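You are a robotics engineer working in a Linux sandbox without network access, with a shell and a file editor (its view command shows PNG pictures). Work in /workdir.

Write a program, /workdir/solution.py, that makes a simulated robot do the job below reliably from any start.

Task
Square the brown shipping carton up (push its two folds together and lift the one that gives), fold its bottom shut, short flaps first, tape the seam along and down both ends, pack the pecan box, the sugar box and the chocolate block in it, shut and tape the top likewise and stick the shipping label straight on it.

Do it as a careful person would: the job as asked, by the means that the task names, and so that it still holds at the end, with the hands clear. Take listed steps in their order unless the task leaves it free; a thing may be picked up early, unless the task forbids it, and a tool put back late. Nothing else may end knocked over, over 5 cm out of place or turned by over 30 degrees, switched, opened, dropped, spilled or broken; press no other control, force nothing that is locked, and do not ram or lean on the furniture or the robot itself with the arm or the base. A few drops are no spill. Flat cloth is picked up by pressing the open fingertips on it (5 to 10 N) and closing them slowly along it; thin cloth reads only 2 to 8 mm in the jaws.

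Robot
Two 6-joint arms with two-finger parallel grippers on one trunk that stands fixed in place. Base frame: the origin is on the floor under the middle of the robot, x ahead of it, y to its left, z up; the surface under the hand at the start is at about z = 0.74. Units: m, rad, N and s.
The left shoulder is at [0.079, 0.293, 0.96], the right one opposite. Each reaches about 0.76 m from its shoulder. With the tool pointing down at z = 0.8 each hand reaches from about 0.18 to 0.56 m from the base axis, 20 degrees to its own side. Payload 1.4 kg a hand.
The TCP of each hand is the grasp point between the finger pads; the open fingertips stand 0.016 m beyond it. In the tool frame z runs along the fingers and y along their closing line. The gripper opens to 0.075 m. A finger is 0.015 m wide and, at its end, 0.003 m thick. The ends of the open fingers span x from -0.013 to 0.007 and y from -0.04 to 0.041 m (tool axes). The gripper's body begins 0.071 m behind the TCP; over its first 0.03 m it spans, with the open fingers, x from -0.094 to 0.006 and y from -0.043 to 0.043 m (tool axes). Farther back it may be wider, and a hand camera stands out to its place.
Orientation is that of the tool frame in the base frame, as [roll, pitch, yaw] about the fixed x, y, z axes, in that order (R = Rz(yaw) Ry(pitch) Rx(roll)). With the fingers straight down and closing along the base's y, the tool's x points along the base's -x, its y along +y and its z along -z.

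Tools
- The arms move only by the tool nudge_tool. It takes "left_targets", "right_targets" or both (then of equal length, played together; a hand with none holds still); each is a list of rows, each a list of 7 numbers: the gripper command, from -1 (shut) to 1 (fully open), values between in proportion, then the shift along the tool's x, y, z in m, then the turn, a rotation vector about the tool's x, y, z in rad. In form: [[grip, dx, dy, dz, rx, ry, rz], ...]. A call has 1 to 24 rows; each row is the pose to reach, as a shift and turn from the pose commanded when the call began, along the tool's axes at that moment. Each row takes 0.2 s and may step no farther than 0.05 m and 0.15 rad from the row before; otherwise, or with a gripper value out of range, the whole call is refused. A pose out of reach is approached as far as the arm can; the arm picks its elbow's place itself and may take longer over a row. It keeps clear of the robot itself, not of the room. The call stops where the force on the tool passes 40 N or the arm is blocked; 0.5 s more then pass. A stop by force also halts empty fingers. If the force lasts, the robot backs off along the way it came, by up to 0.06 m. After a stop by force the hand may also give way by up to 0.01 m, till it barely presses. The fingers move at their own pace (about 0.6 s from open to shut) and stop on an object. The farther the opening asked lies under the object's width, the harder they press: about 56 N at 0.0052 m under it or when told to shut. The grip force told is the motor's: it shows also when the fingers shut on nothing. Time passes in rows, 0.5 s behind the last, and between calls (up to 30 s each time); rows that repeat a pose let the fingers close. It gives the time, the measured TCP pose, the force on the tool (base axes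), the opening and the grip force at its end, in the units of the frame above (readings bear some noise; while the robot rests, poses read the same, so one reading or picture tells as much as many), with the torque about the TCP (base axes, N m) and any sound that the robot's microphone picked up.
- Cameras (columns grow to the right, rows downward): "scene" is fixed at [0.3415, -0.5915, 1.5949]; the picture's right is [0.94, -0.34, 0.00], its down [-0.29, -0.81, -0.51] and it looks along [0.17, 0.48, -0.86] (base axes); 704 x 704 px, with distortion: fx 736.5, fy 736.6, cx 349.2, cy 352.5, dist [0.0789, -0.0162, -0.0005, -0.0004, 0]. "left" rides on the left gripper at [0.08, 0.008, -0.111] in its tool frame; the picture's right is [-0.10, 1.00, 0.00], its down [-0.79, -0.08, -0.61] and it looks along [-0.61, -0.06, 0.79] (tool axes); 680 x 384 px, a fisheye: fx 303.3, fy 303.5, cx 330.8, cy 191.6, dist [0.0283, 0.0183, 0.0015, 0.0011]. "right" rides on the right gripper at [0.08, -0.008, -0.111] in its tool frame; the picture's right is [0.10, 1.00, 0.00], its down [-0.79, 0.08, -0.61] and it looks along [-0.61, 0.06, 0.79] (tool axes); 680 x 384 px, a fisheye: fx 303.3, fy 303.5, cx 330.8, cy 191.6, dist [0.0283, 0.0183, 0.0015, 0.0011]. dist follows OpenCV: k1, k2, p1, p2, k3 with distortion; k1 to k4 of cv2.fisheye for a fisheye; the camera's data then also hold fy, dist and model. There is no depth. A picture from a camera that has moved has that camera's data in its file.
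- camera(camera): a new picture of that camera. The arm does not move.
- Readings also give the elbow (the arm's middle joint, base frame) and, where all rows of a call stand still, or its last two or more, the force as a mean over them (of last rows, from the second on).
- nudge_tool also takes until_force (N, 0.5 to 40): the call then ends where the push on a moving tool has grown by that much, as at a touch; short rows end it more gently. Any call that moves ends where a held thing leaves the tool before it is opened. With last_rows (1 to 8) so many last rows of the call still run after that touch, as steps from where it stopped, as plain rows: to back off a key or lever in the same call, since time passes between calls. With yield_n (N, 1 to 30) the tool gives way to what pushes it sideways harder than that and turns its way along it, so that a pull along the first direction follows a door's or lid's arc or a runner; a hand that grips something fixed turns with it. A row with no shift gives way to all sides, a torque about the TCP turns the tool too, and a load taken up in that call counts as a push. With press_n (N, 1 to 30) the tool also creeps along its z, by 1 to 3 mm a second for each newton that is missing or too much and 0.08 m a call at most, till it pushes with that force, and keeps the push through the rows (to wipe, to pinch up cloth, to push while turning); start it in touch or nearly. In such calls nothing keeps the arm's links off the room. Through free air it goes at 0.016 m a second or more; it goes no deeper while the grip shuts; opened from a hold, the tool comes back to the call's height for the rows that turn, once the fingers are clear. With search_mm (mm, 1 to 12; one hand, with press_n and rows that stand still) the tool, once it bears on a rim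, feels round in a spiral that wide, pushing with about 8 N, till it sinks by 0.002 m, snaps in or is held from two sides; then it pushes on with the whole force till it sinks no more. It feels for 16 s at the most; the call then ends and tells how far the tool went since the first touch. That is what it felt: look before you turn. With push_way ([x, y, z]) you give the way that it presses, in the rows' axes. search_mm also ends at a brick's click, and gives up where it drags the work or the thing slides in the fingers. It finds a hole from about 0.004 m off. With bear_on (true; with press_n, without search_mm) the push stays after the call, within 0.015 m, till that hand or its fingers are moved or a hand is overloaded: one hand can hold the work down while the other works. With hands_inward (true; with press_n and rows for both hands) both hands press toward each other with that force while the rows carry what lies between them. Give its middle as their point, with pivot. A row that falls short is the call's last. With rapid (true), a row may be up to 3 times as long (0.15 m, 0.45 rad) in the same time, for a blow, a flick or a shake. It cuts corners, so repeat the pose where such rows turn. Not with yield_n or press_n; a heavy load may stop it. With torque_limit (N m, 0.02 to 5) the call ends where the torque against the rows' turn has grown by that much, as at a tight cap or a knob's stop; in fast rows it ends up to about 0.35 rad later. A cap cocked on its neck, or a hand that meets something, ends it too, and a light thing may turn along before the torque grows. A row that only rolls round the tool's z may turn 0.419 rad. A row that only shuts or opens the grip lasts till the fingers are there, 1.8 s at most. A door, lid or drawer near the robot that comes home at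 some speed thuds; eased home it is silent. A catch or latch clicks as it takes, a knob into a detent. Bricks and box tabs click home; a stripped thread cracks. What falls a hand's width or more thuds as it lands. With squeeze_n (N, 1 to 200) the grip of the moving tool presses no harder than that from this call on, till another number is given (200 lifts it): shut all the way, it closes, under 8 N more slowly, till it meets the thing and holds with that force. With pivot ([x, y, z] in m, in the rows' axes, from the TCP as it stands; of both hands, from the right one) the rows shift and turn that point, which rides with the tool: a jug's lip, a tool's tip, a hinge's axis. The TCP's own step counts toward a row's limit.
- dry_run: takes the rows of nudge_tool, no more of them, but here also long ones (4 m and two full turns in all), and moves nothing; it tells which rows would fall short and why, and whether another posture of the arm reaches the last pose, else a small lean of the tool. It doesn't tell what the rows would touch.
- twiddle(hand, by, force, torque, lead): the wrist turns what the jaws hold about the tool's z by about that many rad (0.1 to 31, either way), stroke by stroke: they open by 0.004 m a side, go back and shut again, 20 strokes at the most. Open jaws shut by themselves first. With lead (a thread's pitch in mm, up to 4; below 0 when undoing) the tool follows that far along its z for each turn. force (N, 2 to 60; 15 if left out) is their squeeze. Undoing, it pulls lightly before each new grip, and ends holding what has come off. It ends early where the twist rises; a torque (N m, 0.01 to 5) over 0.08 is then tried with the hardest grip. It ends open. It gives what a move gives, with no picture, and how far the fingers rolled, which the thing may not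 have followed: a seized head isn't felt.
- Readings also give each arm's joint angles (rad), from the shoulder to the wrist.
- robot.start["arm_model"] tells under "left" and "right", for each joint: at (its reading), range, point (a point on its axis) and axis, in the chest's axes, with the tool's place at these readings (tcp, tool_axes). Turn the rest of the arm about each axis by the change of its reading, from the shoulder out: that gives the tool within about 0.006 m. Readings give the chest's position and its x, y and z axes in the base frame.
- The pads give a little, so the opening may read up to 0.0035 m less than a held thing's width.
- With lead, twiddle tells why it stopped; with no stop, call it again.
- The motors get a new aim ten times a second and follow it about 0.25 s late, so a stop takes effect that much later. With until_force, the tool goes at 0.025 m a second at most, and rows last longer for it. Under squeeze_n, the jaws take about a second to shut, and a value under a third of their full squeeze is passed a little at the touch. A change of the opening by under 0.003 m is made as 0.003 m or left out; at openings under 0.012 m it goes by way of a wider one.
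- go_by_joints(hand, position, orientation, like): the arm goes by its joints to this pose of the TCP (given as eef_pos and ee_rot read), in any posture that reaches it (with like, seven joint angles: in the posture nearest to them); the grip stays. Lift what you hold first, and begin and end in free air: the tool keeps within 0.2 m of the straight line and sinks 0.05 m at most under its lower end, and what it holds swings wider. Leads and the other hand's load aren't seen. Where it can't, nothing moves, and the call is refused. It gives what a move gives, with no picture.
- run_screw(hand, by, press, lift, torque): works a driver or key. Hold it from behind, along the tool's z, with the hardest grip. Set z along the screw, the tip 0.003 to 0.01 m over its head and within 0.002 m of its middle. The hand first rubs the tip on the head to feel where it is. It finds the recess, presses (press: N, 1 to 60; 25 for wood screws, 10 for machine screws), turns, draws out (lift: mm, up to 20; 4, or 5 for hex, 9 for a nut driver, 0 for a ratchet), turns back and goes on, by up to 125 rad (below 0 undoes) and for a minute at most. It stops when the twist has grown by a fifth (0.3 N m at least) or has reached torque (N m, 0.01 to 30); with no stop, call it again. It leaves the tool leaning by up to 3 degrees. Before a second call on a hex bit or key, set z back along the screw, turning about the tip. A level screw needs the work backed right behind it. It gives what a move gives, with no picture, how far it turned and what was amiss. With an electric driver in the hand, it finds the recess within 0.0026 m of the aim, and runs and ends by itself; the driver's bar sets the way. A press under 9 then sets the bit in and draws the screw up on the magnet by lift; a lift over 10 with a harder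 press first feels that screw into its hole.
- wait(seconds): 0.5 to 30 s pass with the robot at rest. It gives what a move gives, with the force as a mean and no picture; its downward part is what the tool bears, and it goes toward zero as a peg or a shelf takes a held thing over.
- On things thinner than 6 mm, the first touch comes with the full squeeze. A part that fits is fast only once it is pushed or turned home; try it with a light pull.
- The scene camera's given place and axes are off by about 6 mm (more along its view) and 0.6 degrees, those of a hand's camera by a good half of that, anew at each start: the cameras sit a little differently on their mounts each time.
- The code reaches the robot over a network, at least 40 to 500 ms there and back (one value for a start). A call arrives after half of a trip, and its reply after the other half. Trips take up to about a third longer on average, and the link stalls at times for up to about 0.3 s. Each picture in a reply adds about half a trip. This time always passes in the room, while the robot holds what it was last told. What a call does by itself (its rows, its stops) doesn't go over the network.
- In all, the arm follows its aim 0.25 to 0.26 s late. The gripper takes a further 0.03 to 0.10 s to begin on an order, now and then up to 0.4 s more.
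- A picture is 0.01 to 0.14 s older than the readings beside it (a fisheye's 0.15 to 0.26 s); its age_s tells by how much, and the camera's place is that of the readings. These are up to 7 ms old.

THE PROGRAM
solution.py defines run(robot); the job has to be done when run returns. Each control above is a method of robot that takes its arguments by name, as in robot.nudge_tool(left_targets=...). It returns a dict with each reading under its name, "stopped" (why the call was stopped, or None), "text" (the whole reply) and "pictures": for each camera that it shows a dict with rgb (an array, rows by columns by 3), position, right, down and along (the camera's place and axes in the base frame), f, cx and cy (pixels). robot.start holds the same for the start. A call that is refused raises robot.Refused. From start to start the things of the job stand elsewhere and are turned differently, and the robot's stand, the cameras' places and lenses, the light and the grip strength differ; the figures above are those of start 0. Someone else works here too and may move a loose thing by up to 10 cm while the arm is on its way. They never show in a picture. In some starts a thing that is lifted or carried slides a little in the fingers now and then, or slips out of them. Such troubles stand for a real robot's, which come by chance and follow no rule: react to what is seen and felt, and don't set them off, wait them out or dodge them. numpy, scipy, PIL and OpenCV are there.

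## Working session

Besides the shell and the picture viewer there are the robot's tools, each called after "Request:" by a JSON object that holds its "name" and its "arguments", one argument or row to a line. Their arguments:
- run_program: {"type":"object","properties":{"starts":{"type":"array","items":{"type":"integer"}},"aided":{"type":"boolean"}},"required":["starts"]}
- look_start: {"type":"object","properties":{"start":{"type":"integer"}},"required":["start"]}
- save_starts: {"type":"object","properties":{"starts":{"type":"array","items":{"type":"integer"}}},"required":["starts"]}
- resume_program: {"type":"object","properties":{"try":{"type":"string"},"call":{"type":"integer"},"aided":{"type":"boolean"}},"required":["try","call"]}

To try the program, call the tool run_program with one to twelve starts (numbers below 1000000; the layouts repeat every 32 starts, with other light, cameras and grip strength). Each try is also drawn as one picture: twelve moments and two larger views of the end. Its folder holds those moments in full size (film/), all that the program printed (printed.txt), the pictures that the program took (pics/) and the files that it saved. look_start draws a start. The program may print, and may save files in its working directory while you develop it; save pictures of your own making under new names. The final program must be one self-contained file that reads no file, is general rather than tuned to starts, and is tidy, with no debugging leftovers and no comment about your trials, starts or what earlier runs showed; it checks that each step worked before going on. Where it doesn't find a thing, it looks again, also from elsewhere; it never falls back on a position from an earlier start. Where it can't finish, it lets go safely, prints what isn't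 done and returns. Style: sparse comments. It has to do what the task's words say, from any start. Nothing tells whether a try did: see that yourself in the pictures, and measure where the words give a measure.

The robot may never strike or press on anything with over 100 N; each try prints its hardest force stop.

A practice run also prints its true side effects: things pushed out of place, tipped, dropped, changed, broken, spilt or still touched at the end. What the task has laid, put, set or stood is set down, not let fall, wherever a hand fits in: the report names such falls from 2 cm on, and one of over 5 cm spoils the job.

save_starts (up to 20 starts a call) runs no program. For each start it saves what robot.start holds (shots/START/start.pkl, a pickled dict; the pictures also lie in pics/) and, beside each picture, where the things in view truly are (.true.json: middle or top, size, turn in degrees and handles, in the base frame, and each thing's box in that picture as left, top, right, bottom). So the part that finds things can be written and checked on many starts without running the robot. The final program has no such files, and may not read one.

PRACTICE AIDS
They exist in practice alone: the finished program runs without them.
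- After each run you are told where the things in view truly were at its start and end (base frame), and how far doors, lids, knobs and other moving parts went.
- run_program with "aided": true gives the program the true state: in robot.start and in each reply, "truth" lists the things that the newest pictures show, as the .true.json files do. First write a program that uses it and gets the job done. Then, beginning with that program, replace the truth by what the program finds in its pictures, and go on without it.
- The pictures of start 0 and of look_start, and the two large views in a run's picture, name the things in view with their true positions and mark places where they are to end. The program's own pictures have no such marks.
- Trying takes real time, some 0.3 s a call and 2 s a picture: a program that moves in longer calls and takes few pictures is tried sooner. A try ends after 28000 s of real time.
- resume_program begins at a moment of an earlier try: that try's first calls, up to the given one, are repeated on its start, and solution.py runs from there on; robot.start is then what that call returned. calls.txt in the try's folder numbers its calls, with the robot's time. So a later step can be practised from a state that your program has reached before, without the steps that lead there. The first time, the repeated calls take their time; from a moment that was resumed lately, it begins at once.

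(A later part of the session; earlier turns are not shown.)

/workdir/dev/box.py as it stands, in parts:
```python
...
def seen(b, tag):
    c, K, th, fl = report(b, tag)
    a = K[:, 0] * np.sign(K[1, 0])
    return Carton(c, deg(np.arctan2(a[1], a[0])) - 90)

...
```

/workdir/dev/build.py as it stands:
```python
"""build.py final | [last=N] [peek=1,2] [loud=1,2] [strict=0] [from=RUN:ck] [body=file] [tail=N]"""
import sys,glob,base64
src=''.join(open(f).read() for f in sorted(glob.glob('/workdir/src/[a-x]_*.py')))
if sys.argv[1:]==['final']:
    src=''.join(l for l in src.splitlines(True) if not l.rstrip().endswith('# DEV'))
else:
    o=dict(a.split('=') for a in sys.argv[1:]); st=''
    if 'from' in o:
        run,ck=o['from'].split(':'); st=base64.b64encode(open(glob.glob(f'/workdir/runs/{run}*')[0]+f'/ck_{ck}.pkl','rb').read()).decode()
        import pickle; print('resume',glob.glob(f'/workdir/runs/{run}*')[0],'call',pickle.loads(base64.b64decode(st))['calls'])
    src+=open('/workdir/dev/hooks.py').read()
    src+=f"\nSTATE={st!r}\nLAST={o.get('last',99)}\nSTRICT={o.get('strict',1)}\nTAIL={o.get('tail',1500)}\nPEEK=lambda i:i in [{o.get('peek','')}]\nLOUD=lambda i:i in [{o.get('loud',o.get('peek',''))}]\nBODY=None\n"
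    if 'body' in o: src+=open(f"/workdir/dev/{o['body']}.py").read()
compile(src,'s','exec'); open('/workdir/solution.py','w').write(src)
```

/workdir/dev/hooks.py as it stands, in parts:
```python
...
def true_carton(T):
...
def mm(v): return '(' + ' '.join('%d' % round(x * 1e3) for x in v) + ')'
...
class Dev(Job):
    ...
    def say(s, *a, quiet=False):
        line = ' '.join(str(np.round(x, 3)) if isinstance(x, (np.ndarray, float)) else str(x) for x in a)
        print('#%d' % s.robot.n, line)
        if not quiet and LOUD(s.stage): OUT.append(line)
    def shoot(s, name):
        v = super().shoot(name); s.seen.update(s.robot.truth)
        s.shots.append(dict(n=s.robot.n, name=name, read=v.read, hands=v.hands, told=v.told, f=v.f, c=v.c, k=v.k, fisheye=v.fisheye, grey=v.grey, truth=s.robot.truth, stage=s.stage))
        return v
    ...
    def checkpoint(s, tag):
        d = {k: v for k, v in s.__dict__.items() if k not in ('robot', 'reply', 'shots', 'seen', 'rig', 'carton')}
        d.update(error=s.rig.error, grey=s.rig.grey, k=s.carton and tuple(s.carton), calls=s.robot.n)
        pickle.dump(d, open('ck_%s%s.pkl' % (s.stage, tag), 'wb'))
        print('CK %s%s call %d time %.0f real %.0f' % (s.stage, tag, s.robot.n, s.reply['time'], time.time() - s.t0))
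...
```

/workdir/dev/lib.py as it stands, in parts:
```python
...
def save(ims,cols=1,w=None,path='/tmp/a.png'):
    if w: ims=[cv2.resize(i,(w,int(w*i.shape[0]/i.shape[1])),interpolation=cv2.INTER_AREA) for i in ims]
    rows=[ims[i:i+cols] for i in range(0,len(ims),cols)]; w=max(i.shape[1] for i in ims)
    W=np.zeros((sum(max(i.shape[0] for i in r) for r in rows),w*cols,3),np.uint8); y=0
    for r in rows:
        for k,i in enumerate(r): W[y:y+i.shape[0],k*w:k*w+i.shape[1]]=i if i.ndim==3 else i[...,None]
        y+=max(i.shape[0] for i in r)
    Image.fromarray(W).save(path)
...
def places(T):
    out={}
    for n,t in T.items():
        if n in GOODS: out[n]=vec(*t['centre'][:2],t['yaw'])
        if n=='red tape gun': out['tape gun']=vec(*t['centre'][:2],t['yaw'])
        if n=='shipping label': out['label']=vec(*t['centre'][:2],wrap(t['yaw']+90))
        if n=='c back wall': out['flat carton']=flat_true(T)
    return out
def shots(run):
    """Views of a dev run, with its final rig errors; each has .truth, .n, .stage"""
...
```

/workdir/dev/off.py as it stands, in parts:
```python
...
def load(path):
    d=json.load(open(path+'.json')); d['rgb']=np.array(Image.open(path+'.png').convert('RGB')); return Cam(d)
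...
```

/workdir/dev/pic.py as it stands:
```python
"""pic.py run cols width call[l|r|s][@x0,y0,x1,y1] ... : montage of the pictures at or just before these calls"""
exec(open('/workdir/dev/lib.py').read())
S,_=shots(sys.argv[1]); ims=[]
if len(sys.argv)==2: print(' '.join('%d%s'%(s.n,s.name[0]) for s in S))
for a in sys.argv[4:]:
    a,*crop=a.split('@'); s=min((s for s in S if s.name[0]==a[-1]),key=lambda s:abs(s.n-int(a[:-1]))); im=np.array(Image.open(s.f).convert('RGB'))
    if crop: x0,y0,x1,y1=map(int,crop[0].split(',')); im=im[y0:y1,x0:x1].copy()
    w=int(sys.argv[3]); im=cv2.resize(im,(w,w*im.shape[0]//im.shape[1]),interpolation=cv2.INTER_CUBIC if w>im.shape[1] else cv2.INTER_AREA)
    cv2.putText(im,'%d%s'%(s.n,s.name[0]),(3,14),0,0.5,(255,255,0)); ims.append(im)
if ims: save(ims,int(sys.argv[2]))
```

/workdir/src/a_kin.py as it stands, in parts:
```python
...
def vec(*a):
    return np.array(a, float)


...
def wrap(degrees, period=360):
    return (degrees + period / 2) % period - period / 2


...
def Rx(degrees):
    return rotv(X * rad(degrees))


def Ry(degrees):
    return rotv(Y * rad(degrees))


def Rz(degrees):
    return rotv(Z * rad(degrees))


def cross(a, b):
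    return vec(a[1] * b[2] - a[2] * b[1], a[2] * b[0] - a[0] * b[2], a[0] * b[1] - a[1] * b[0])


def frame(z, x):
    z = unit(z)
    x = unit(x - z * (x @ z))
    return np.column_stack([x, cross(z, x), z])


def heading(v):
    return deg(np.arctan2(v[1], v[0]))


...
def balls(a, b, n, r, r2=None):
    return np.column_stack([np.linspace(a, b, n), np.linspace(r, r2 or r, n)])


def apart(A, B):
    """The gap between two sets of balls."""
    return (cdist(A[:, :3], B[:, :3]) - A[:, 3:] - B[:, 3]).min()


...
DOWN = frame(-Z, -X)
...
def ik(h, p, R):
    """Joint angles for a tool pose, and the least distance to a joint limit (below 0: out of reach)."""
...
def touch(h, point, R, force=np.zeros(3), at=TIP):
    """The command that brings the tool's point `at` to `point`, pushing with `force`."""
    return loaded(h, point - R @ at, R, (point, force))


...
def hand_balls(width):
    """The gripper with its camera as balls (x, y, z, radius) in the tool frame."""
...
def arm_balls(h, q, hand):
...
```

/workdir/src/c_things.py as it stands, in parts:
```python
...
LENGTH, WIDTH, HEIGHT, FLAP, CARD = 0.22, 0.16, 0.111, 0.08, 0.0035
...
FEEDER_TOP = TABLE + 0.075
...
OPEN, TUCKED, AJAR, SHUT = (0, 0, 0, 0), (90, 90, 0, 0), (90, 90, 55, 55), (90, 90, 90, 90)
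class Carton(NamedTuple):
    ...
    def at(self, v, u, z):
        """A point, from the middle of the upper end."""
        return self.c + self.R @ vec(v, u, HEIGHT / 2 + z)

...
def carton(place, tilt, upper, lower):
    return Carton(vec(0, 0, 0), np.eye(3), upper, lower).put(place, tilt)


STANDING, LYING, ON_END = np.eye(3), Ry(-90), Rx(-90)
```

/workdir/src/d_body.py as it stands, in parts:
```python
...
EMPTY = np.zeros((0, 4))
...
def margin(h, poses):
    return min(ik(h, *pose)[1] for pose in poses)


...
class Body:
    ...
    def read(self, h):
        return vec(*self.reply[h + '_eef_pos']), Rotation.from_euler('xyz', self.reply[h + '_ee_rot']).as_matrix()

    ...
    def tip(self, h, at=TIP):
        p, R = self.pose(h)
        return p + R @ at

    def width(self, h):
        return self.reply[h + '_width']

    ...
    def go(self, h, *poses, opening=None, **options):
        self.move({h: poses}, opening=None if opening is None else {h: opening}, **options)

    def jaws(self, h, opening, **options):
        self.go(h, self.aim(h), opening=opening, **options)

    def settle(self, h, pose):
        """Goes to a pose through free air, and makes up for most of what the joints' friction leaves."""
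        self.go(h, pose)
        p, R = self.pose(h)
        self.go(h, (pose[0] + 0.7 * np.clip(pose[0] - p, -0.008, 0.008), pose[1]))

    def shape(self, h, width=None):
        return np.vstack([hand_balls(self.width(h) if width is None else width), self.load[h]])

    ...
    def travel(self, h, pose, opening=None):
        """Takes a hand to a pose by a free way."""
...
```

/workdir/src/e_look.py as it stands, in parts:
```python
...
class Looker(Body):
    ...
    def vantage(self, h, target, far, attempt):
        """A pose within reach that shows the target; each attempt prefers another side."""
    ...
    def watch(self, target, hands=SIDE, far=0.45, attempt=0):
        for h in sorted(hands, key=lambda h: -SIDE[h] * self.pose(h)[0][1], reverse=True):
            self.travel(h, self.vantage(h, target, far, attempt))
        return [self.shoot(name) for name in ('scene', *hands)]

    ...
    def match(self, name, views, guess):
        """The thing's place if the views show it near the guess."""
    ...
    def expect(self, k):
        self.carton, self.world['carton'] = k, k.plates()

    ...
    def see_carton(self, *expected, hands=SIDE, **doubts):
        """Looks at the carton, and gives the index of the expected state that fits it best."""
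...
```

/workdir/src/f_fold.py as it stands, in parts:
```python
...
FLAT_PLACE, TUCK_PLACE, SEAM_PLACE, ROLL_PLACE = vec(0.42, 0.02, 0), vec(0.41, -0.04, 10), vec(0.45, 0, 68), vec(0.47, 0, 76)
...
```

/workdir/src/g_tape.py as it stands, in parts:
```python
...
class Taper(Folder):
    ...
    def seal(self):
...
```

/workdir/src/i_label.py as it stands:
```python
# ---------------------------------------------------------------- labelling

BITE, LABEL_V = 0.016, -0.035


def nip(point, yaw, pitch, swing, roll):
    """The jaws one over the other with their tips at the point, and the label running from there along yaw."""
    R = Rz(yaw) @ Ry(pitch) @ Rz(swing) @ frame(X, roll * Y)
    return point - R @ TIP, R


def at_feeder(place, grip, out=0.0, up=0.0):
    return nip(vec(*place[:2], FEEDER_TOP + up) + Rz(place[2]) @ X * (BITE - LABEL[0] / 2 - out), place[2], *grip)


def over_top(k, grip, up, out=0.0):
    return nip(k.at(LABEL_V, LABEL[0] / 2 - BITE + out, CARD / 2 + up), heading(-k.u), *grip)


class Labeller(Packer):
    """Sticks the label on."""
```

Request:
{"name": "resume_program", "arguments": {
  "try": "074_start27",
  "call": 489,
  "aided": true
}}

```text
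start 27: the program ran to its end; ended at 866 s after 34 calls; force stops 0; side effects: kit label is still touched; picture: runs/077_start27/film.png
truly, at the start (base frame, m): brown shipping carton middle [0.425, 0.1, 0.742], turned -90.0 degrees; pecan box middle [0.436, 0.316, 0.762], turned 87.0 degrees; brown shipping carton inside top [0.375, 0.1, 0.823], turned -90.0 degrees; sugar box middle [0.275, -0.273, 0.762], turned 75.0 degrees; chocolate block middle [0.29, 0.36, 0.753], turned -92.0 degrees; shipping label middle [0.518, 0.31, 0.815], turned -90.0 degrees; brown shipping carton back bottom flap middle [0.329, -0.06, 0.751], turned to 0.0 degrees (shut 90.0, open 0.0); brown shipping carton right bottom flap middle [0.333, -0.09, 0.745], turned to -0.0 degrees (shut 90.0, open 0.0); brown shipping carton left bottom flap middle [0.333, 0.13, 0.748], turned to 0.0 degrees (shut 90.0, open 0.0); brown shipping carton back wall middle [0.425, -0.06, 0.751], turned to 178.0 degrees (shut 90.0, open 0.0); brown shipping carton front bottom flap middle [0.329, 0.1, 0.742], turned to 0.0 degrees (shut 90.0, open 0.0); brown shipping carton left wall middle [0.425, 0.13, 0.748], turned to 2.0 degrees (shut 90.0, open 0.0); label feeder middle [0.544, 0.31, 0.777], turned -90.0 degrees; brown shipping carton right wall middle [0.425, -0.09, 0.745], turned to 2.0 degrees (shut 90.0, open 0.0); brown shipping carton left top flap middle [0.517, 0.13, 0.748], turned to 0.0 degrees (shut 90.0, open 0.0); brown shipping carton back top flap middle [0.521, -0.06, 0.751], turned to 0.0 degrees (shut 90.0, open 0.0)
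truly, at the end (base frame, m): brown shipping carton middle [0.413, -0.063, 0.797], turned 155.0 degrees; pecan box middle [0.459, 0.057, 0.77], turned -29.0 degrees; shipping label middle [0.446, 0.309, 0.885], turned -90.0 degrees; brown shipping carton back top flap middle [0.473, 0.054, 0.877], turned to 53.3 degrees (shut 90.0, open 0.0); brown shipping carton right top flap middle [0.384, 0.039, 0.85], turned to 88.8 degrees (shut 90.0, open 0.0); brown shipping carton front top flap middle [0.426, -0.033, 0.877], turned to 53.1 degrees (shut 90.0, open 0.0); label feeder middle [0.544, 0.31, 0.777], turned -90.0 degrees; brown shipping carton right wall middle [0.348, 0.057, 0.797], turned to 92.2 degrees (shut 90.0, open 0.0); brown shipping carton back wall middle [0.487, 0.084, 0.797], turned to 87.8 degrees (shut 90.0, open 0.0); brown shipping carton left top flap middle [0.515, -0.018, 0.848], turned to 91.0 degrees (shut 90.0, open 0.0); brown shipping carton left wall middle [0.551, -0.036, 0.797], turned to 92.2 degrees (shut 90.0, open 0.0); brown shipping carton left bottom flap middle [0.515, -0.018, 0.745], turned to 89.7 degrees (shut 90.0, open 0.0); leaflet middle [0.784, 0.0, 0.873], turned -90.0 degrees
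truly, parts that move: brown shipping carton back bottom flap turns from 90 (shut) to 0 (open) degrees: 0 at the start, 0 to 0 on the way, 0 at the end; brown shipping carton right bottom flap turns from 90 (shut) to 0 (open) degrees: -0 at the start, -0 to -0 on the way, -0 at the end; brown shipping carton left bottom flap turns from 90 (shut) to 0 (open) degrees: 0 at the start, 0 to 89.7 on the way, 89.7 at the end; brown shipping carton back wall turns from 90 (shut) to 0 (open) degrees: 178 at the start, 87.8 to 178 on the way, 87.8 at the end; brown shipping carton front bottom flap turns from 90 (shut) to 0 (open) degrees: 0 at the start, 0 to 90 on the way, 90 at the end; brown shipping carton left wall turns from 90 (shut) to 0 (open) degrees: 2 at the start, 2 to 92.2 on the way, 92.2 at the end; brown shipping carton right wall turns from 90 (shut) to 0 (open) degrees: 2 at the start, 2 to 92.2 on the way, 92.2 at the end; brown shipping carton left top flap turns from 90 (shut) to 0 (open) degrees: 0 at the start, 0 to 91 on the way, 91 at the end
                                                                                                                                                                                                                                                                                                                                                                                                                                                                                                                                                                                                                                                                                                                                                                                                                                                                                                                                                                                                                                                                                                                                                                                                                                                                                                                                                                          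                                                                                                                                                                                                                                                                
RESYNC left
RESYNC right
before tip (452 300 822) w 0.0238 F [ 3.7 -1.  -2.1] ('(518 310 815)', [0.076, 0.114, 0.0], -90.0, 0, [0.814, 0.816]) None
in tip (483 300 817) w 0.0238 F [ 1.7 -0.5 -1.1] ('(518 310 815)', [0.076, 0.114, 0.0], -90.0, 0, [0.814, 0.816]) None
shut tip (487 300 823) w 0.0002 F [ 1.7 -0.7 -2.3] ('(521 310 824)', [0.076, 0.114, 0.0], -90.0, 0, [0.815, 0.833]) None
pull 0.01 tip (480 299 827) w 0.0002 F [-1.   0.1 -0.5] ('(514 309 826)', [0.076, 0.114, 0.0], -90.0, 4, [0.815, 0.837]) None
pull 0.03 tip (470 299 845) w 0.0002 F [-3.   0.6  1.3] ('(503 307 835)', [0.076, 0.114, 0.0], -90.0, 21, [0.815, 0.856]) None
pull 0.05 tip (445 302 865) w 0.0002 F [-2.7  0.2  0.9] ('(473 309 845)', [0.076, 0.114, 0.0], -90.0, 33, [0.815, 0.874]) None
pull 0.1 tip (423 301 912) w 0.0002 F [-3.7  0.4  1.6] ('(446 309 885)', [0.076, 0.114, 0.0], -90.0, 43, [0.849, 0.922]) None
calls 523 time 865 real 58
```

```bash
cd /workdir; python3 dev/pic.py 077; python3 dev/pic.py 077 3 450 502r@170,0,510,200 507r@170,0,510,200 508l@170,100,510,300 511r@170,0,510,200 514r@170,0,510,200 517r@170,0,510,200 520r@170,0,510,200 523r@170,0,510,200 522s@50,0,390,200
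```

```text
494l 501s 502r 503l 506s 507r 508l 510s 511r 513s 514r 516s 517r 519s 520r 522s 523r
```

View /tmp/a.png

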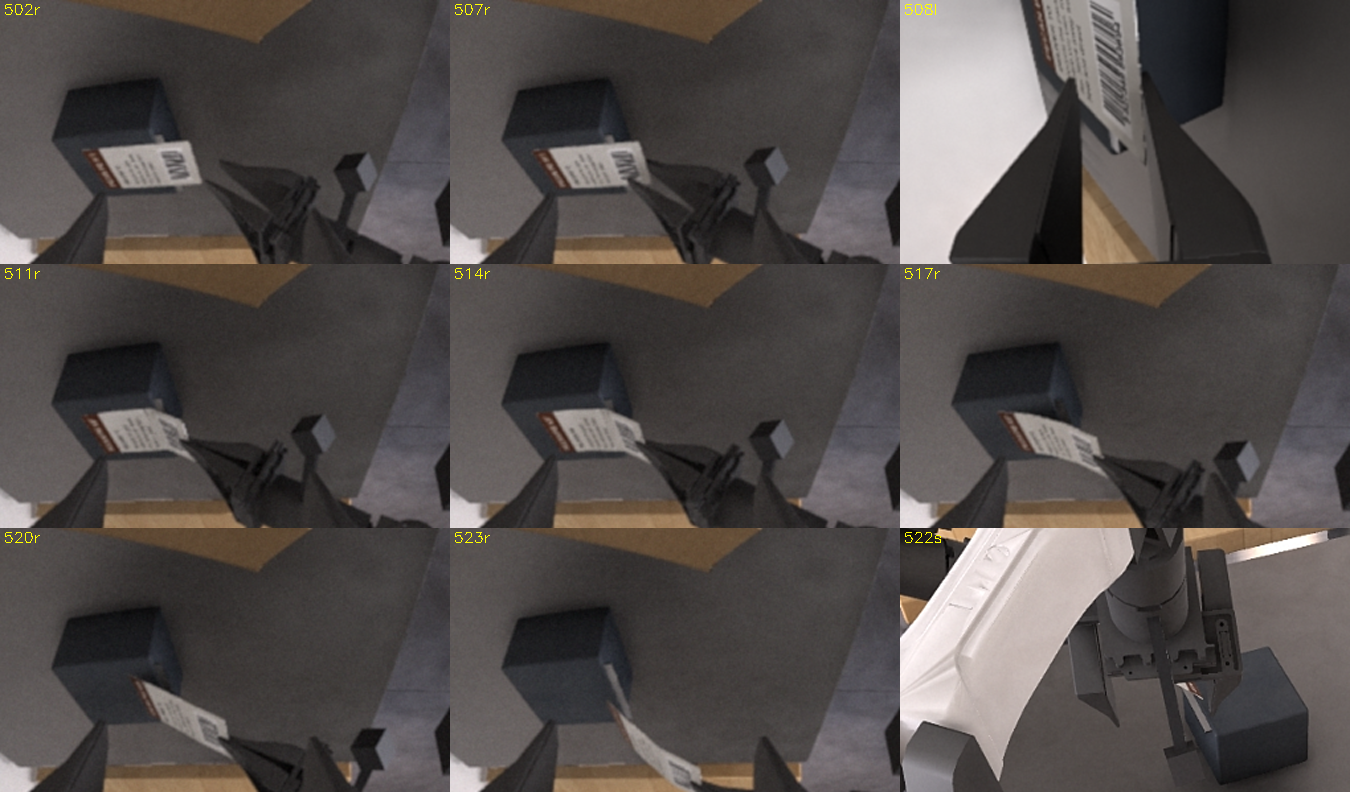

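```bash
cd /workdir; grep 'saw label' runs/077_start27/printed.txt; cat >> src/i_label.py <<'E'
E
python3 - <<'E'
s=open('/workdir/src/i_label.py').read()
s=s.replace("BITE, LABEL_V = 0.016, -0.035","BITE, LABEL_V = 0.014, -0.035")
s=s.replace('''class Labeller(Packer):''','''def dab(k, u, force=0.0, up=0.0, v=0.0):
    """The right fingertips on the label, coming from the carton's right."""
    return touch('right', k.at(LABEL_V + v, u, CARD / 2 + up), k.R @ Rz(-20) @ Ry(-15) @ DOWN, -force * Z)


class Labeller(Packer):''')
open('/workdir/src/i_label.py','w').write(s)
E
cat > /tmp/t.py <<'E'
exec(open('/workdir/dev/sim.py').read().split("o=dict(a.split")[0])
k=carton(SEAM_PLACE,STANDING,SHUT,SHUT)
for roll in (1,-1):
  L=arm_balls('left',ik('left',*over_top(k,(30,0,roll),0.004))[0],hand_balls(0.01))
  for yaw in (-90,-60,-30,0,30):
    row=[]
    for pitch,tilt in ((0,0),(15,0),(30,0),(0,-20),(15,-20)):
        P=[touch('right',k.at(LABEL_V,u,0),k.R@Rz(yaw)@Rx(tilt)@Ry(-pitch)@DOWN) for u in (-0.05,0,0.06)]
        row.append((round(1e3*min(apart(L,arm_balls('right',ik('right',*p)[0],hand_balls(0))) for p in P[:2])),round(margin('right',P),2)))
    print(roll,yaw,[(a,float(b)) for a,b in row])
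  print([round(margin('left',[over_top(k,(p,0,roll),u,o)]),2) for p,u,o in ((0,0.03,0),(10,0.04,-0.01),(20,0.05,-0.02),(30,0.06,-0.03),(30,0.09,-0.03))])
E
python3 /tmp/t.py
```

```text
#494 saw label (525 298 -1) e(7 -12 -1) 0.95 0.4
1 -90 [(26, -0.15), (-10, 0.42), (-26, 0.71), (4, -0.36), (0, -0.25)]
1 -60 [(29, -0.15), (-4, 0.54), (-26, 1.01), (1, -0.28), (-18, 0.15)]
1 -30 [(28, -0.15), (24, 0.56), (15, 1.07), (16, -0.15), (-1, 0.64)]
1 0 [(27, -0.15), (27, 0.49), (26, 0.9), (16, 0.47), (16, 0.91)]
1 30 [(21, 0.05), (22, 0.33), (25, 0.51), (8, 0.78), (8, 0.9)]
[np.float64(-0.14), np.float64(0.33), np.float64(0.74), np.float64(0.82), np.float64(0.82)]
-1 -90 [(26, -0.15), (-10, 0.42), (-26, 0.71), (-1, -0.36), (-22, -0.25)]
-1 -60 [(29, -0.15), (24, 0.54), (4, 1.01), (11, -0.28), (0, 0.15)]
-1 -30 [(28, -0.15), (24, 0.56), (21, 1.07), (19, -0.15), (13, 0.64)]
-1 0 [(27, -0.15), (27, 0.49), (27, 0.9), (14, 0.47), (16, 0.91)]
-1 30 [(14, 0.05), (21, 0.33), (24, 0.51), (-11, 0.78), (4, 0.9)]
[np.float64(-0.33), np.float64(0.15), np.float64(0.34), np.float64(0.29), np.float64(0.29)]
```

```bash
cd /workdir; sed -i 's/k.R @ Rz(-20) @ Ry(-15) @ DOWN, -force \* Z)/k.R @ Ry(-22) @ DOWN, -force * Z)/' src/i_label.py; cat > dev/b2.py <<'E'
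def lab(job, tag, cams=('scene', 'right')):
    for c in cams: job.shoot(c)
    t, K = job.seen.get('shipping label'), true_carton(job.seen); k = job.carton
    if t and K:
        u = K[1][:, 0] * np.sign(K[1][:, 0] @ k.u); kt = k._replace(c=K[0], R=frame(Z, cross(u, Z)))
        t = 'L', mm(kt.R.T @ (vec(*t['centre']) - kt.at(0, 0, 0))), 'y%d t%d' % (wrap(t['yaw'] - heading(kt.v), 180), t['tilt']), t['foot_top_z'], mm(K[0])
    job.say(tag, 'tip', mm(k.R.T @ (job.tip('left') - k.at(0, 0, 0))), 'w %.4f' % job.width('left'), *(t or ()), job.reply.get('heard') or '')
def BODY(job):
    job.expect(job.carton._replace(upper=AJAR)); job.stage = 10
    job.see_carton(job.carton); job.seal(); job.checkpoint('sealed'); job.stage = 11
    k, p = job.carton, job.places['label']
    job.travel('left', job.vantage('left', vec(p[0], p[1], FEEDER_TOP), 0.25, 1), 0.075); v = job.shoot('left')
    p = job.match('label', [v], p)
    g = (30, 0, -1)
    job.travel('left', at_feeder(p, g, 0.04, 0.006), 0.032)
    job.settle('left', at_feeder(p, g, 0, -0.001))
    job.jaws('left', 0, squeeze_n=200)
    job.go('left', *(at_feeder(p, g, out, up) for out, up in ((0.005, 0.01), (0.015, 0.03), (0.04, 0.05), (0.05, 0.11))), step=0.012)
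    job.load['left'] = balls([0, 0, 0.02], [0, 0.03, 0.1], 4, 0.04)
    job.travel('left', over_top(k, g, 0.1, -0.03))
    job.travel('right', job.vantage('right', k.at(LABEL_V, 0, 0.02), 0.28, 2), 0.075)
    job.load['left'] = EMPTY
    lab(job, 'hover')
    for up, out in ((0.075, -0.03), (0.06, -0.026), (0.045, -0.014), (0.03, -0.006), (0.015, -0.001), (0.004, 0)):
        job.go('left', over_top(k, g, up, out), step=0.006); lab(job, 'lay %s' % up, ('right',))
    job.travel('right', dab(k, -0.035, 0, 0.04), 0)
    job.go('right', dab(k, -0.035), dab(k, -0.035, 5), step=0.008); lab(job, 'pressed')
    job.go('right', dab(k, 0.005, 5), step=0.008); lab(job, 'wiped')
    job.go('left', over_top(k, g, 0.009, 0), opening=0.012); lab(job, 'opened')
    job.go('left', over_top(k, g, 0.009, 0.03), step=0.006); lab(job, 'out')
    job.go('left', over_top(k, g, 0.05, 0.08)); lab(job, 'away')
    job.go('right', dab(k, 0.06, 5), dab(k, 0.06, 0, 0.04), step=0.008)
    job.watch(k.at(0, 0, 0), far=0.3); lab(job, 'end', ('scene', 'left', 'right'))
E
python3 dev/build.py peek=11 from=074_start27:11 body=b2 tail=2500
```

```text
resume /workdir/runs/074_start27 call 489
```

Request:
{"name": "resume_program", "arguments": {
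  "try": "074_start27",
  "call": 489,
  "aided": true
}}

```text
start 27: the program ran to its end; ended at 1023 s after 134 calls; force stops 0; side effects: none; picture: runs/078_start27/film.png
truly, at the start (base frame, m): brown shipping carton middle [0.425, 0.1, 0.742], turned -90.0 degrees; pecan box middle [0.436, 0.316, 0.762], turned 87.0 degrees; brown shipping carton inside top [0.375, 0.1, 0.823], turned -90.0 degrees; sugar box middle [0.275, -0.273, 0.762], turned 75.0 degrees; chocolate block middle [0.29, 0.36, 0.753], turned -92.0 degrees; shipping label middle [0.518, 0.31, 0.815], turned -90.0 degrees; brown shipping carton back bottom flap middle [0.329, -0.06, 0.751], turned to 0.0 degrees (shut 90.0, open 0.0); brown shipping carton right bottom flap middle [0.333, -0.09, 0.745], turned to -0.0 degrees (shut 90.0, open 0.0); brown shipping carton left bottom flap middle [0.333, 0.13, 0.748], turned to 0.0 degrees (shut 90.0, open 0.0); brown shipping carton back wall middle [0.425, -0.06, 0.751], turned to 178.0 degrees (shut 90.0, open 0.0); brown shipping carton front bottom flap middle [0.329, 0.1, 0.742], turned to 0.0 degrees (shut 90.0, open 0.0); brown shipping carton left wall middle [0.425, 0.13, 0.748], turned to 2.0 degrees (shut 90.0, open 0.0); label feeder middle [0.544, 0.31, 0.777], turned -90.0 degrees; brown shipping carton right wall middle [0.425, -0.09, 0.745], turned to 2.0 degrees (shut 90.0, open 0.0); brown shipping carton left top flap middle [0.517, 0.13, 0.748], turned to 0.0 degrees (shut 90.0, open 0.0); brown shipping carton back top flap middle [0.521, -0.06, 0.751], turned to 0.0 degrees (shut 90.0, open 0.0)
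truly, at the end (base frame, m): brown shipping carton middle [0.404, 0.015, 0.797], turned 131.0 degrees; shipping label middle [0.437, 0.024, 0.88], turned -147.0 degrees; brown shipping carton back top flap middle [0.508, 0.096, 0.878], turned to 51.5 degrees (shut 90.0, open 0.0); brown shipping carton right top flap middle [0.42, 0.119, 0.85], turned to 88.8 degrees (shut 90.0, open 0.0); brown shipping carton front top flap middle [0.429, 0.036, 0.877], turned to 53.3 degrees (shut 90.0, open 0.0); brown shipping carton left top flap middle [0.515, 0.013, 0.849], turned to 90.8 degrees (shut 90.0, open 0.0); brown shipping carton back wall middle [0.532, 0.117, 0.797], turned to 87.8 degrees (shut 90.0, open 0.0); brown shipping carton right wall middle [0.395, 0.151, 0.797], turned to 92.2 degrees (shut 90.0, open 0.0); brown shipping carton right bottom flap middle [0.42, 0.119, 0.745], turned to 89.7 degrees (shut 90.0, open 0.0); brown shipping carton left wall middle [0.541, -0.019, 0.797], turned to 92.2 degrees (shut 90.0, open 0.0); label feeder middle [0.544, 0.31, 0.777], turned -90.0 degrees; red tape gun middle [0.549, -0.348, 0.769], turned 89.0 degrees; leaflet middle [0.784, 0.0, 0.873], turned -90.0 degrees
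truly, parts that move: brown shipping carton back bottom flap turns from 90 (shut) to 0 (open) degrees: 0 at the start, 0 to 0 on the way, 0 at the end; brown shipping carton right bottom flap turns from 90 (shut) to 0 (open) degrees: -0 at the start, -0 to 89.7 on the way, 89.7 at the end; brown shipping carton left bottom flap turns from 90 (shut) to 0 (open) degrees: 0 at the start, 0 to 0 on the way, 0 at the end; brown shipping carton back wall turns from 90 (shut) to 0 (open) degrees: 178 at the start, 87.8 to 178 on the way, 87.8 at the end; brown shipping carton front bottom flap turns from 90 (shut) to 0 (open) degrees: 0 at the start, 0 to 90 on the way, 90 at the end; brown shipping carton left wall turns from 90 (shut) to 0 (open) degrees: 2 at the start, 2 to 92.2 on the way, 92.2 at the end; brown shipping carton right wall turns from 90 (shut) to 0 (open) degrees: 2 at the start, 2 to 92.2 on the way, 92.2 at the end; brown shipping carton left top flap turns from 90 (shut) to 0 (open) degrees: 0 at the start, 0 to 91 on the way, 90.8 at the end
                                                                                                                                                                                                                                                                                                                                                                                                                                                                                                                                                                                                                                                                                                                                                                                                                                                                                                                                                                                                                                                                                                                                                                                                                                                                                                                                                                          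                                                    
RESYNC left
RESYNC right
hover tip (-31 15 85) w 0.0000 L (-46 -28 70) y-6 t23 [0.9, 0.945] (472 5 797) 
lay 0.075 tip (-31 14 63) w 0.0000 L (-47 -30 58) y-6 t5 [0.899, 0.923] (472 5 797) 
lay 0.06 tip (-31 14 59) w 0.0000 L (-46 -32 54) y-6 t5 [0.896, 0.919] (472 5 797) 
lay 0.045 tip (-28 21 50) w 0.0000 L (-41 -26 47) y-5 t4 [0.889, 0.911] (472 5 797) 
lay 0.03 tip (-27 27 40) w 0.0000 L (-39 -21 37) y-4 t5 [0.88, 0.901] (472 5 797) 
lay 0.015 tip (-27 27 36) w 0.0000 L (-39 -21 34) y-4 t5 [0.877, 0.897] (472 5 797) 
lay 0.004 tip (-29 27 29) w 0.0000 L (-41 -21 27) y-4 t6 [0.869, 0.89] (472 5 797) 
pressed tip (-28 29 25) w 0.0000 L (-41 -16 18) y-4 t17 [0.857, 0.886] (472 5 797) 
wiped tip (-29 33 17) w 0.0000 L (-42 -14 15) y-5 t4 [0.857, 0.878] (472 5 797) 
opened tip (-29 34 17) w 0.0120 L (-42 -13 11) y-6 t4 [0.855, 0.874] (472 5 797) 
out tip (-32 67 9) w 0.0120 L (-41 -11 5) y-6 t3 [0.855, 0.862] (472 5 797) 
away tip (-31 124 39) w 0.0120 L (-41 -12 5) y-5 t3 [0.855, 0.861] (472 5 797) 
end tip (112 39 93) w 0.0120 L (-51 -12 27) y-7 t37 [0.854, 0.905] (468 66 797) 
calls 623 time 1021 real 365
```

View /workdir/runs/078_start27/film.png

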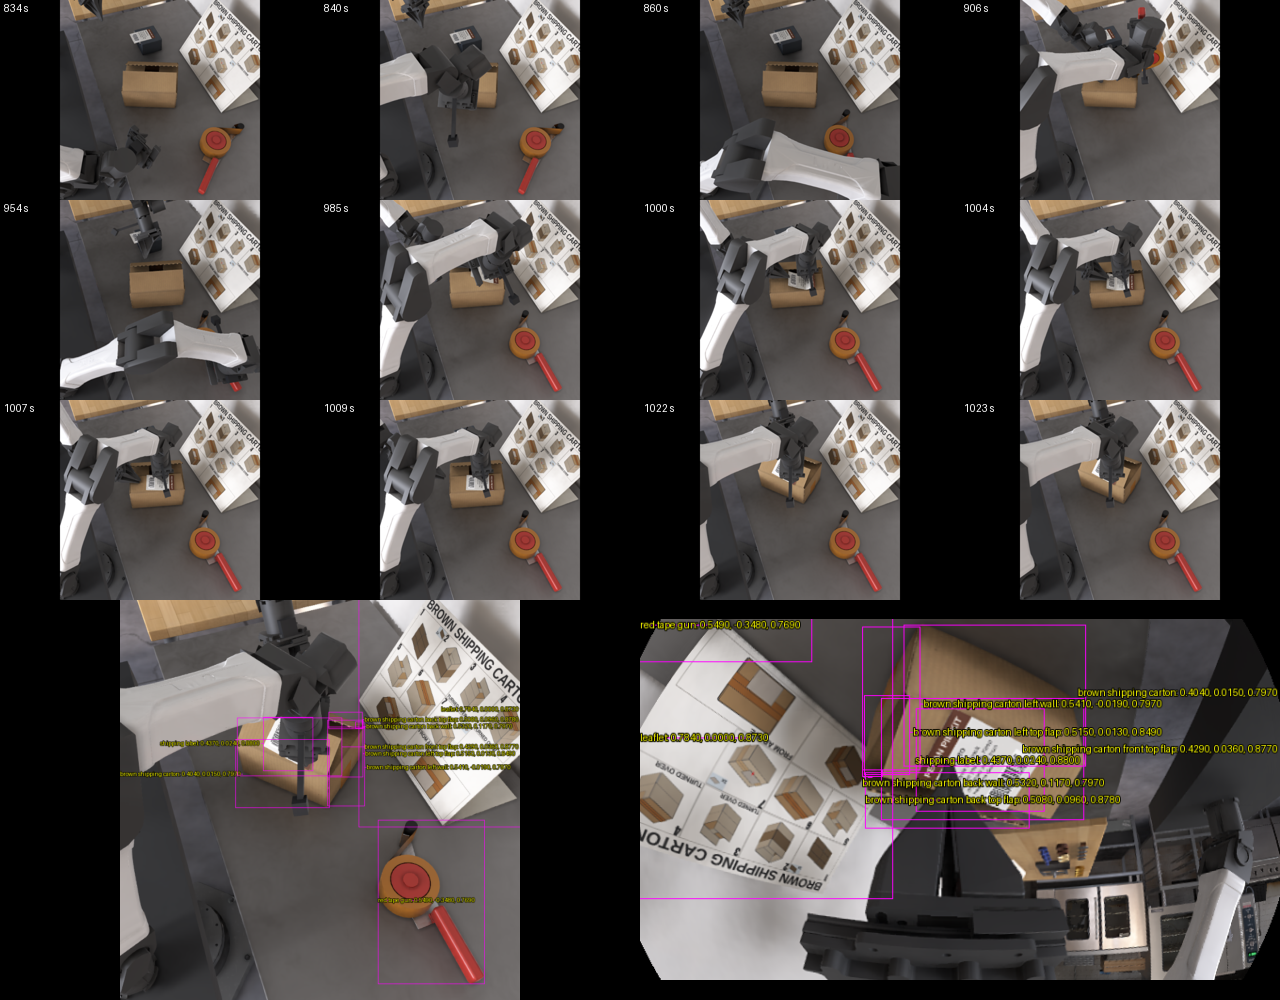

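```bash
cd /workdir; grep -v '^ *$' runs/078_start27/printed.txt | cut -c1-150 | head -62;  python3 dev/pic.py 078
```

```text
#496 saw k (448 0 64) sk-1 [90 90 56 54] 0.88 2.2 | c(450 11 797) y65 th92 bt53 fb90 ft53 lt91 rt89
CK 10held call 496 time 840 real 10
#499 saw tape gu (523 -363 64) e(-32 -8 27) 0.06 1.9
#499 saw tape gu (542 -373 36) e(-13 -18 -1) 0.74 1.8
#499 gun rest [ 0.542 -0.373 36.079] [ 0.511 -0.35  75.   ] 0.015
#501 saw tape gu (535 -375 36) e(-20 -20 -1) 0.63 0.9
#505 gripped tape gun 0.0218 l(331 200 984) F[0 0 0] r(496 -424 755) F[ 0  0 -1]
#513 saw tape gu (512 -347 75) e(-14 -16 -1) 0.78 1.9
#515 saw tape gu (513 -346 75) e(-13 -15 -1) 0.82 0.6
#519 gripped tape gun 0.0218 l(331 200 984) F[0 0 0] r(517 -397 754) F[ 0  0 -1]
#523 in hand [-0.003 -0.     0.001 -2.539] 0.0 0.0
#526 spanned l(419 19 851) F[  0  -1 -15] r(605 -61 1072) F[0 0 4]
#527 stroke [-0.15  0.02 85.    0.    0.  ] e (3 -1 8) F [ 0.5  0.  -0.8] 
#528 stroke [-0.146 -0.05  85.     0.     0.   ] e (-1 0 3) F [ 1.1 -0.  -1. ] 
#529 stroke [-0.14 -0.05 85.    0.    0.  ] e (-1 0 -3) F [ 0.6  0.1 -0.1] 
#530 stroke [-0.126 -0.05  85.     2.     0.   ] e (-3 3 -9) F [0.5 1.9 0. ] 
#531 stroke [-0.126 -0.05  85.     6.     0.   ] e (-2 8 -7) F [ 0.9  5.5 -0.6] 
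#532 stroke [-0.126 -0.03  85.     6.     0.7  ] e (-3 8 -4) F [ 1.2  5.7 -0.1] 
#533 stroke [-0.126 -0.012 85.     6.     0.7  ] e (-1 7 -1) F [ 1.   5.7 -0.4] 
#534 stroke [-0.126 -0.005 85.     1.     0.7  ] e (2 2 5) F [0.6 0.8 0. ] 
#535 stroke [-0.126  0.022 85.     0.3    0.7  ] e (7 2 4) F [-1.2  0.3  0.8] 
#536 stroke [-0.103  0.02  85.     0.7    0.5  ] e (0 9 2) F [-0.5  0.3  0.9] 
#537 stroke [-0.103  0.014 85.     0.6   -2.   ] e (-4 10 1) F [ 0.6 -0.  -2. ] 
#538 stroke [-0.103  0.014 85.     0.6   -6.   ] e (-4 10 -2) F [ 0.5 -0.1 -5.6] 
#539 stroke [-0.09   0.014 85.     0.6   -6.   ] e (0 -2 -1) F [ 0.5 -0.2 -6.4] 
#543 stroke [-0.07   0.014 75.128  0.7   -6.   ] e (2 -10 -2) F [-0.3  0.4 -5.8] 
#544 stroke [-0.036  0.014 68.503  0.7   -6.   ] e (0 -6 -2) F [-0.2  0.5 -5.6] 
#545 stroke [-0.002  0.014 61.877  0.7   -6.   ] e (1 -3 -2) F [-0.4  0.7 -5.5] 
#546 stroke [ 0.032  0.014 55.251  0.7   -6.   ] e (0 1 -2) F [ 1.8 -0.6 -7.5] 
#547 stroke [ 0.066  0.014 48.626  0.7   -6.   ] e (-3 -5 -2) F [-0.5  1.1 -5. ] 
#548 stroke [ 0.1    0.014 42.     0.7   -6.   ] e (-1 -1 -2) F [ 1.5 -0.5 -6.2] 
#549 stroke [ 0.11   0.014 40.     0.7   -1.   ] e (3 1 2) F [-0.   0.7 -0.9] 
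#550 stroke [ 0.136  0.014 40.     0.7   -0.3  ] e (3 4 1) F [-0.7  0.8  0.1] 
#551 stroke [ 0.134 -0.012 40.     0.5   -0.7  ] e (1 4 0) F [-0.7  1.   0.4] 
#552 stroke [ 0.126 -0.012 40.    -2.    -0.6  ] e (0 0 -2) F [-1.4 -0.7  0.8] 
#553 stroke [ 0.126 -0.012 40.    -6.    -0.6  ] e (-2 -2 -2) F [-2.1 -3.8  1.2] rip
#554 stroke [ 0.126 -0.03  40.    -6.    -0.6  ] e (2 -2 7) F [-2.1 -3.9  0.9] 
#555 stroke [ 0.126 -0.05  40.    -6.    -0.6  ] e (2 -2 3) F [-1.2 -4.7 -0.2] 
#556 stroke [ 0.122 -0.05  45.    -4.    -0.5  ] e (5 2 0) F [-1.5 -3.1 -0.2] snap
#557 stroke [ 0.146 -0.05  45.     0.     0.   ] e (-3 -5 0) F [-1.4  1.3  0.8] 
#558 stroke [ 0.166 -0.04  45.     0.     0.   ] e (-3 -2 -6) F [-1.6  1.3  0.8] 
#559 stroke [ 0.166  0.05  45.     0.     0.   ] e (-1 -1 0) F [-1.5  1.3  1.1] 
#570 saw k (471 -5 71) sk-1 [90 90 90 89] 0.81 2.3 | c(472 5 797) y73 th92 bt53 ft53 lt91 rt89
CK 10sealed call 570 time 962 real 219
#573 saw label (525 298 -1) e(7 -12 -1) 0.95 0.4
#584 hover tip (-31 15 85) w 0.0000 L (-46 -28 70) y-6 t23 [0.9, 0.945] (472 5 797) 
#586 lay 0.075 tip (-31 14 63) w 0.0000 L (-47 -30 58) y-6 t5 [0.899, 0.923] (472 5 797) 
#588 lay 0.06 tip (-31 14 59) w 0.0000 L (-46 -32 54) y-6 t5 [0.896, 0.919] (472 5 797) 
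#590 lay 0.045 tip (-28 21 50) w 0.0000 L (-41 -26 47) y-5 t4 [0.889, 0.911] (472 5 797) 
#592 lay 0.03 tip (-27 27 40) w 0.0000 L (-39 -21 37) y-4 t5 [0.88, 0.901] (472 5 797) 
#594 lay 0.015 tip (-27 27 36) w 0.0000 L (-39 -21 34) y-4 t5 [0.877, 0.897] (472 5 797) 
#596 lay 0.004 tip (-29 27 29) w 0.0000 L (-41 -21 27) y-4 t6 [0.869, 0.89] (472 5 797) 
#601 pressed tip (-28 29 25) w 0.0000 L (-41 -16 18) y-4 t17 [0.857, 0.886] (472 5 797) 
#604 wiped tip (-29 33 17) w 0.0000 L (-42 -14 15) y-5 t4 [0.857, 0.878] (472 5 797) 
#607 opened tip (-29 34 17) w 0.0120 L (-42 -13 11) y-6 t4 [0.855, 0.874] (472 5 797) 
#610 out tip (-32 67 9) w 0.0120 L (-41 -11 5) y-6 t3 [0.855, 0.862] (472 5 797) 
#613 away tip (-31 124 39) w 0.0120 L (-41 -12 5) y-5 t3 [0.855, 0.861] (472 5 797) 
#623 end tip (112 39 93) w 0.0120 L (-51 -12 27) y-7 t37 [0.854, 0.905] (468 66 797) 
RESYNC left
RESYNC right
hover tip (-31 15 85) w 0.0000 L (-46 -28 70) y-6 t23 [0.9, 0.945] (472 5 797) 
lay 0.075 tip (-31 14 63) w 0.0000 L (-47 -30 58) y-6 t5 [0.899, 0.923] (472 5 797) 
494s 495l 496r 498s 499r 501r 512s 513r 515r 523r 568s 569l 570r 573l 583s 584r 586r 588r 590r 592r 594r 596r 600s 601r 603s 604r 606s 607r 609s 610r 612s 613r 618s 619l 620r 621s 622l 623r
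```

```bash
cd /workdir; python3 - <<'E'
exec(open('/workdir/dev/lib.py').read())
def crop(f,b,w=440,flip=False):
    im=np.array(Image.open(f).convert('RGB'))[b[1]:b[3],b[0]:b[2]]
    im=(255*(im/255)**0.7).astype(np.uint8)
    return cv2.resize(im.copy(),(w,w*im.shape[0]//im.shape[1]),interpolation=cv2.INTER_CUBIC)
A,_=shots('078'); B,_=shots('074')
g=lambda S,n:[s.f for s in S if s.n==n][0]
print(Image.open(sorted(glob.glob('runs/078_start27/film/*'))[3]).size)
save([crop(g(A,513),(200,0,500,200)),crop(g(A,515),(190,0,490,200)),crop(g(A,523),(0,0,680,384)),
      crop(g(B,418),(200,0,500,200)),crop(g(B,421),(190,0,490,200)),crop(g(B,430),(0,0,680,384)),
      crop(g(A,512),(400,380,650,630)),crop(g(B,417),(400,380,650,630)),crop(g(A,569),(100,0,500,300))],3)
E
```

```text
(640, 400)
```

View /tmp/a.png

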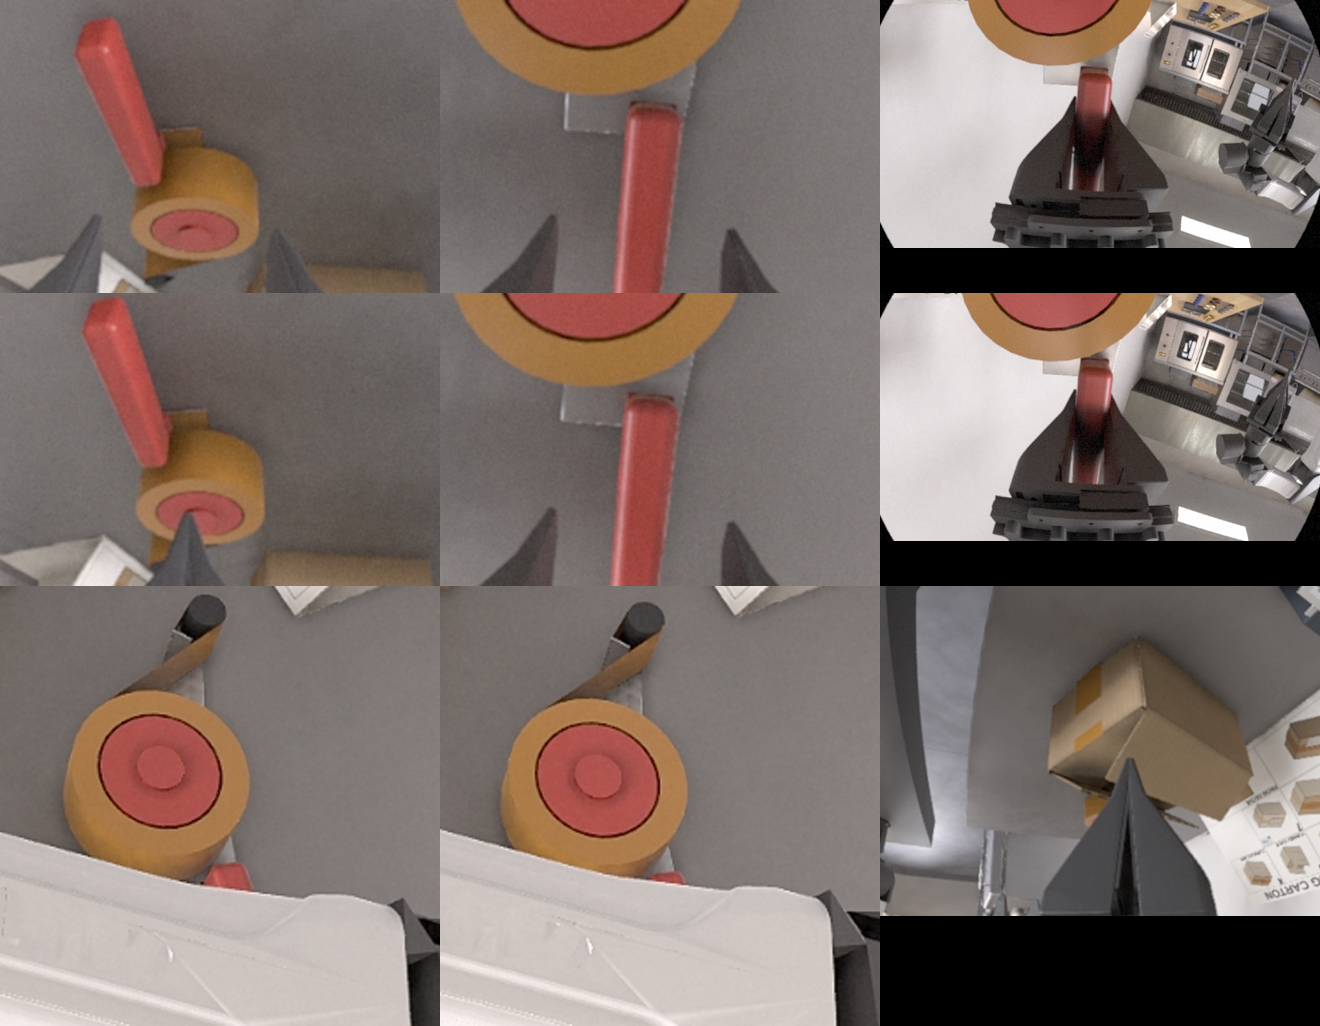

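```bash
cd /workdir; cat > dev/b3.py <<'E'
def BODY(job):
    job.expect(job.carton._replace(upper=AJAR)); job.stage = 10
    job.see_carton(job.carton); job.seal()
E
python3 dev/build.py peek=10,11 from=074_start27:11 body=b3 tail=2500
```

```text
resume /workdir/runs/074_start27 call 489
```

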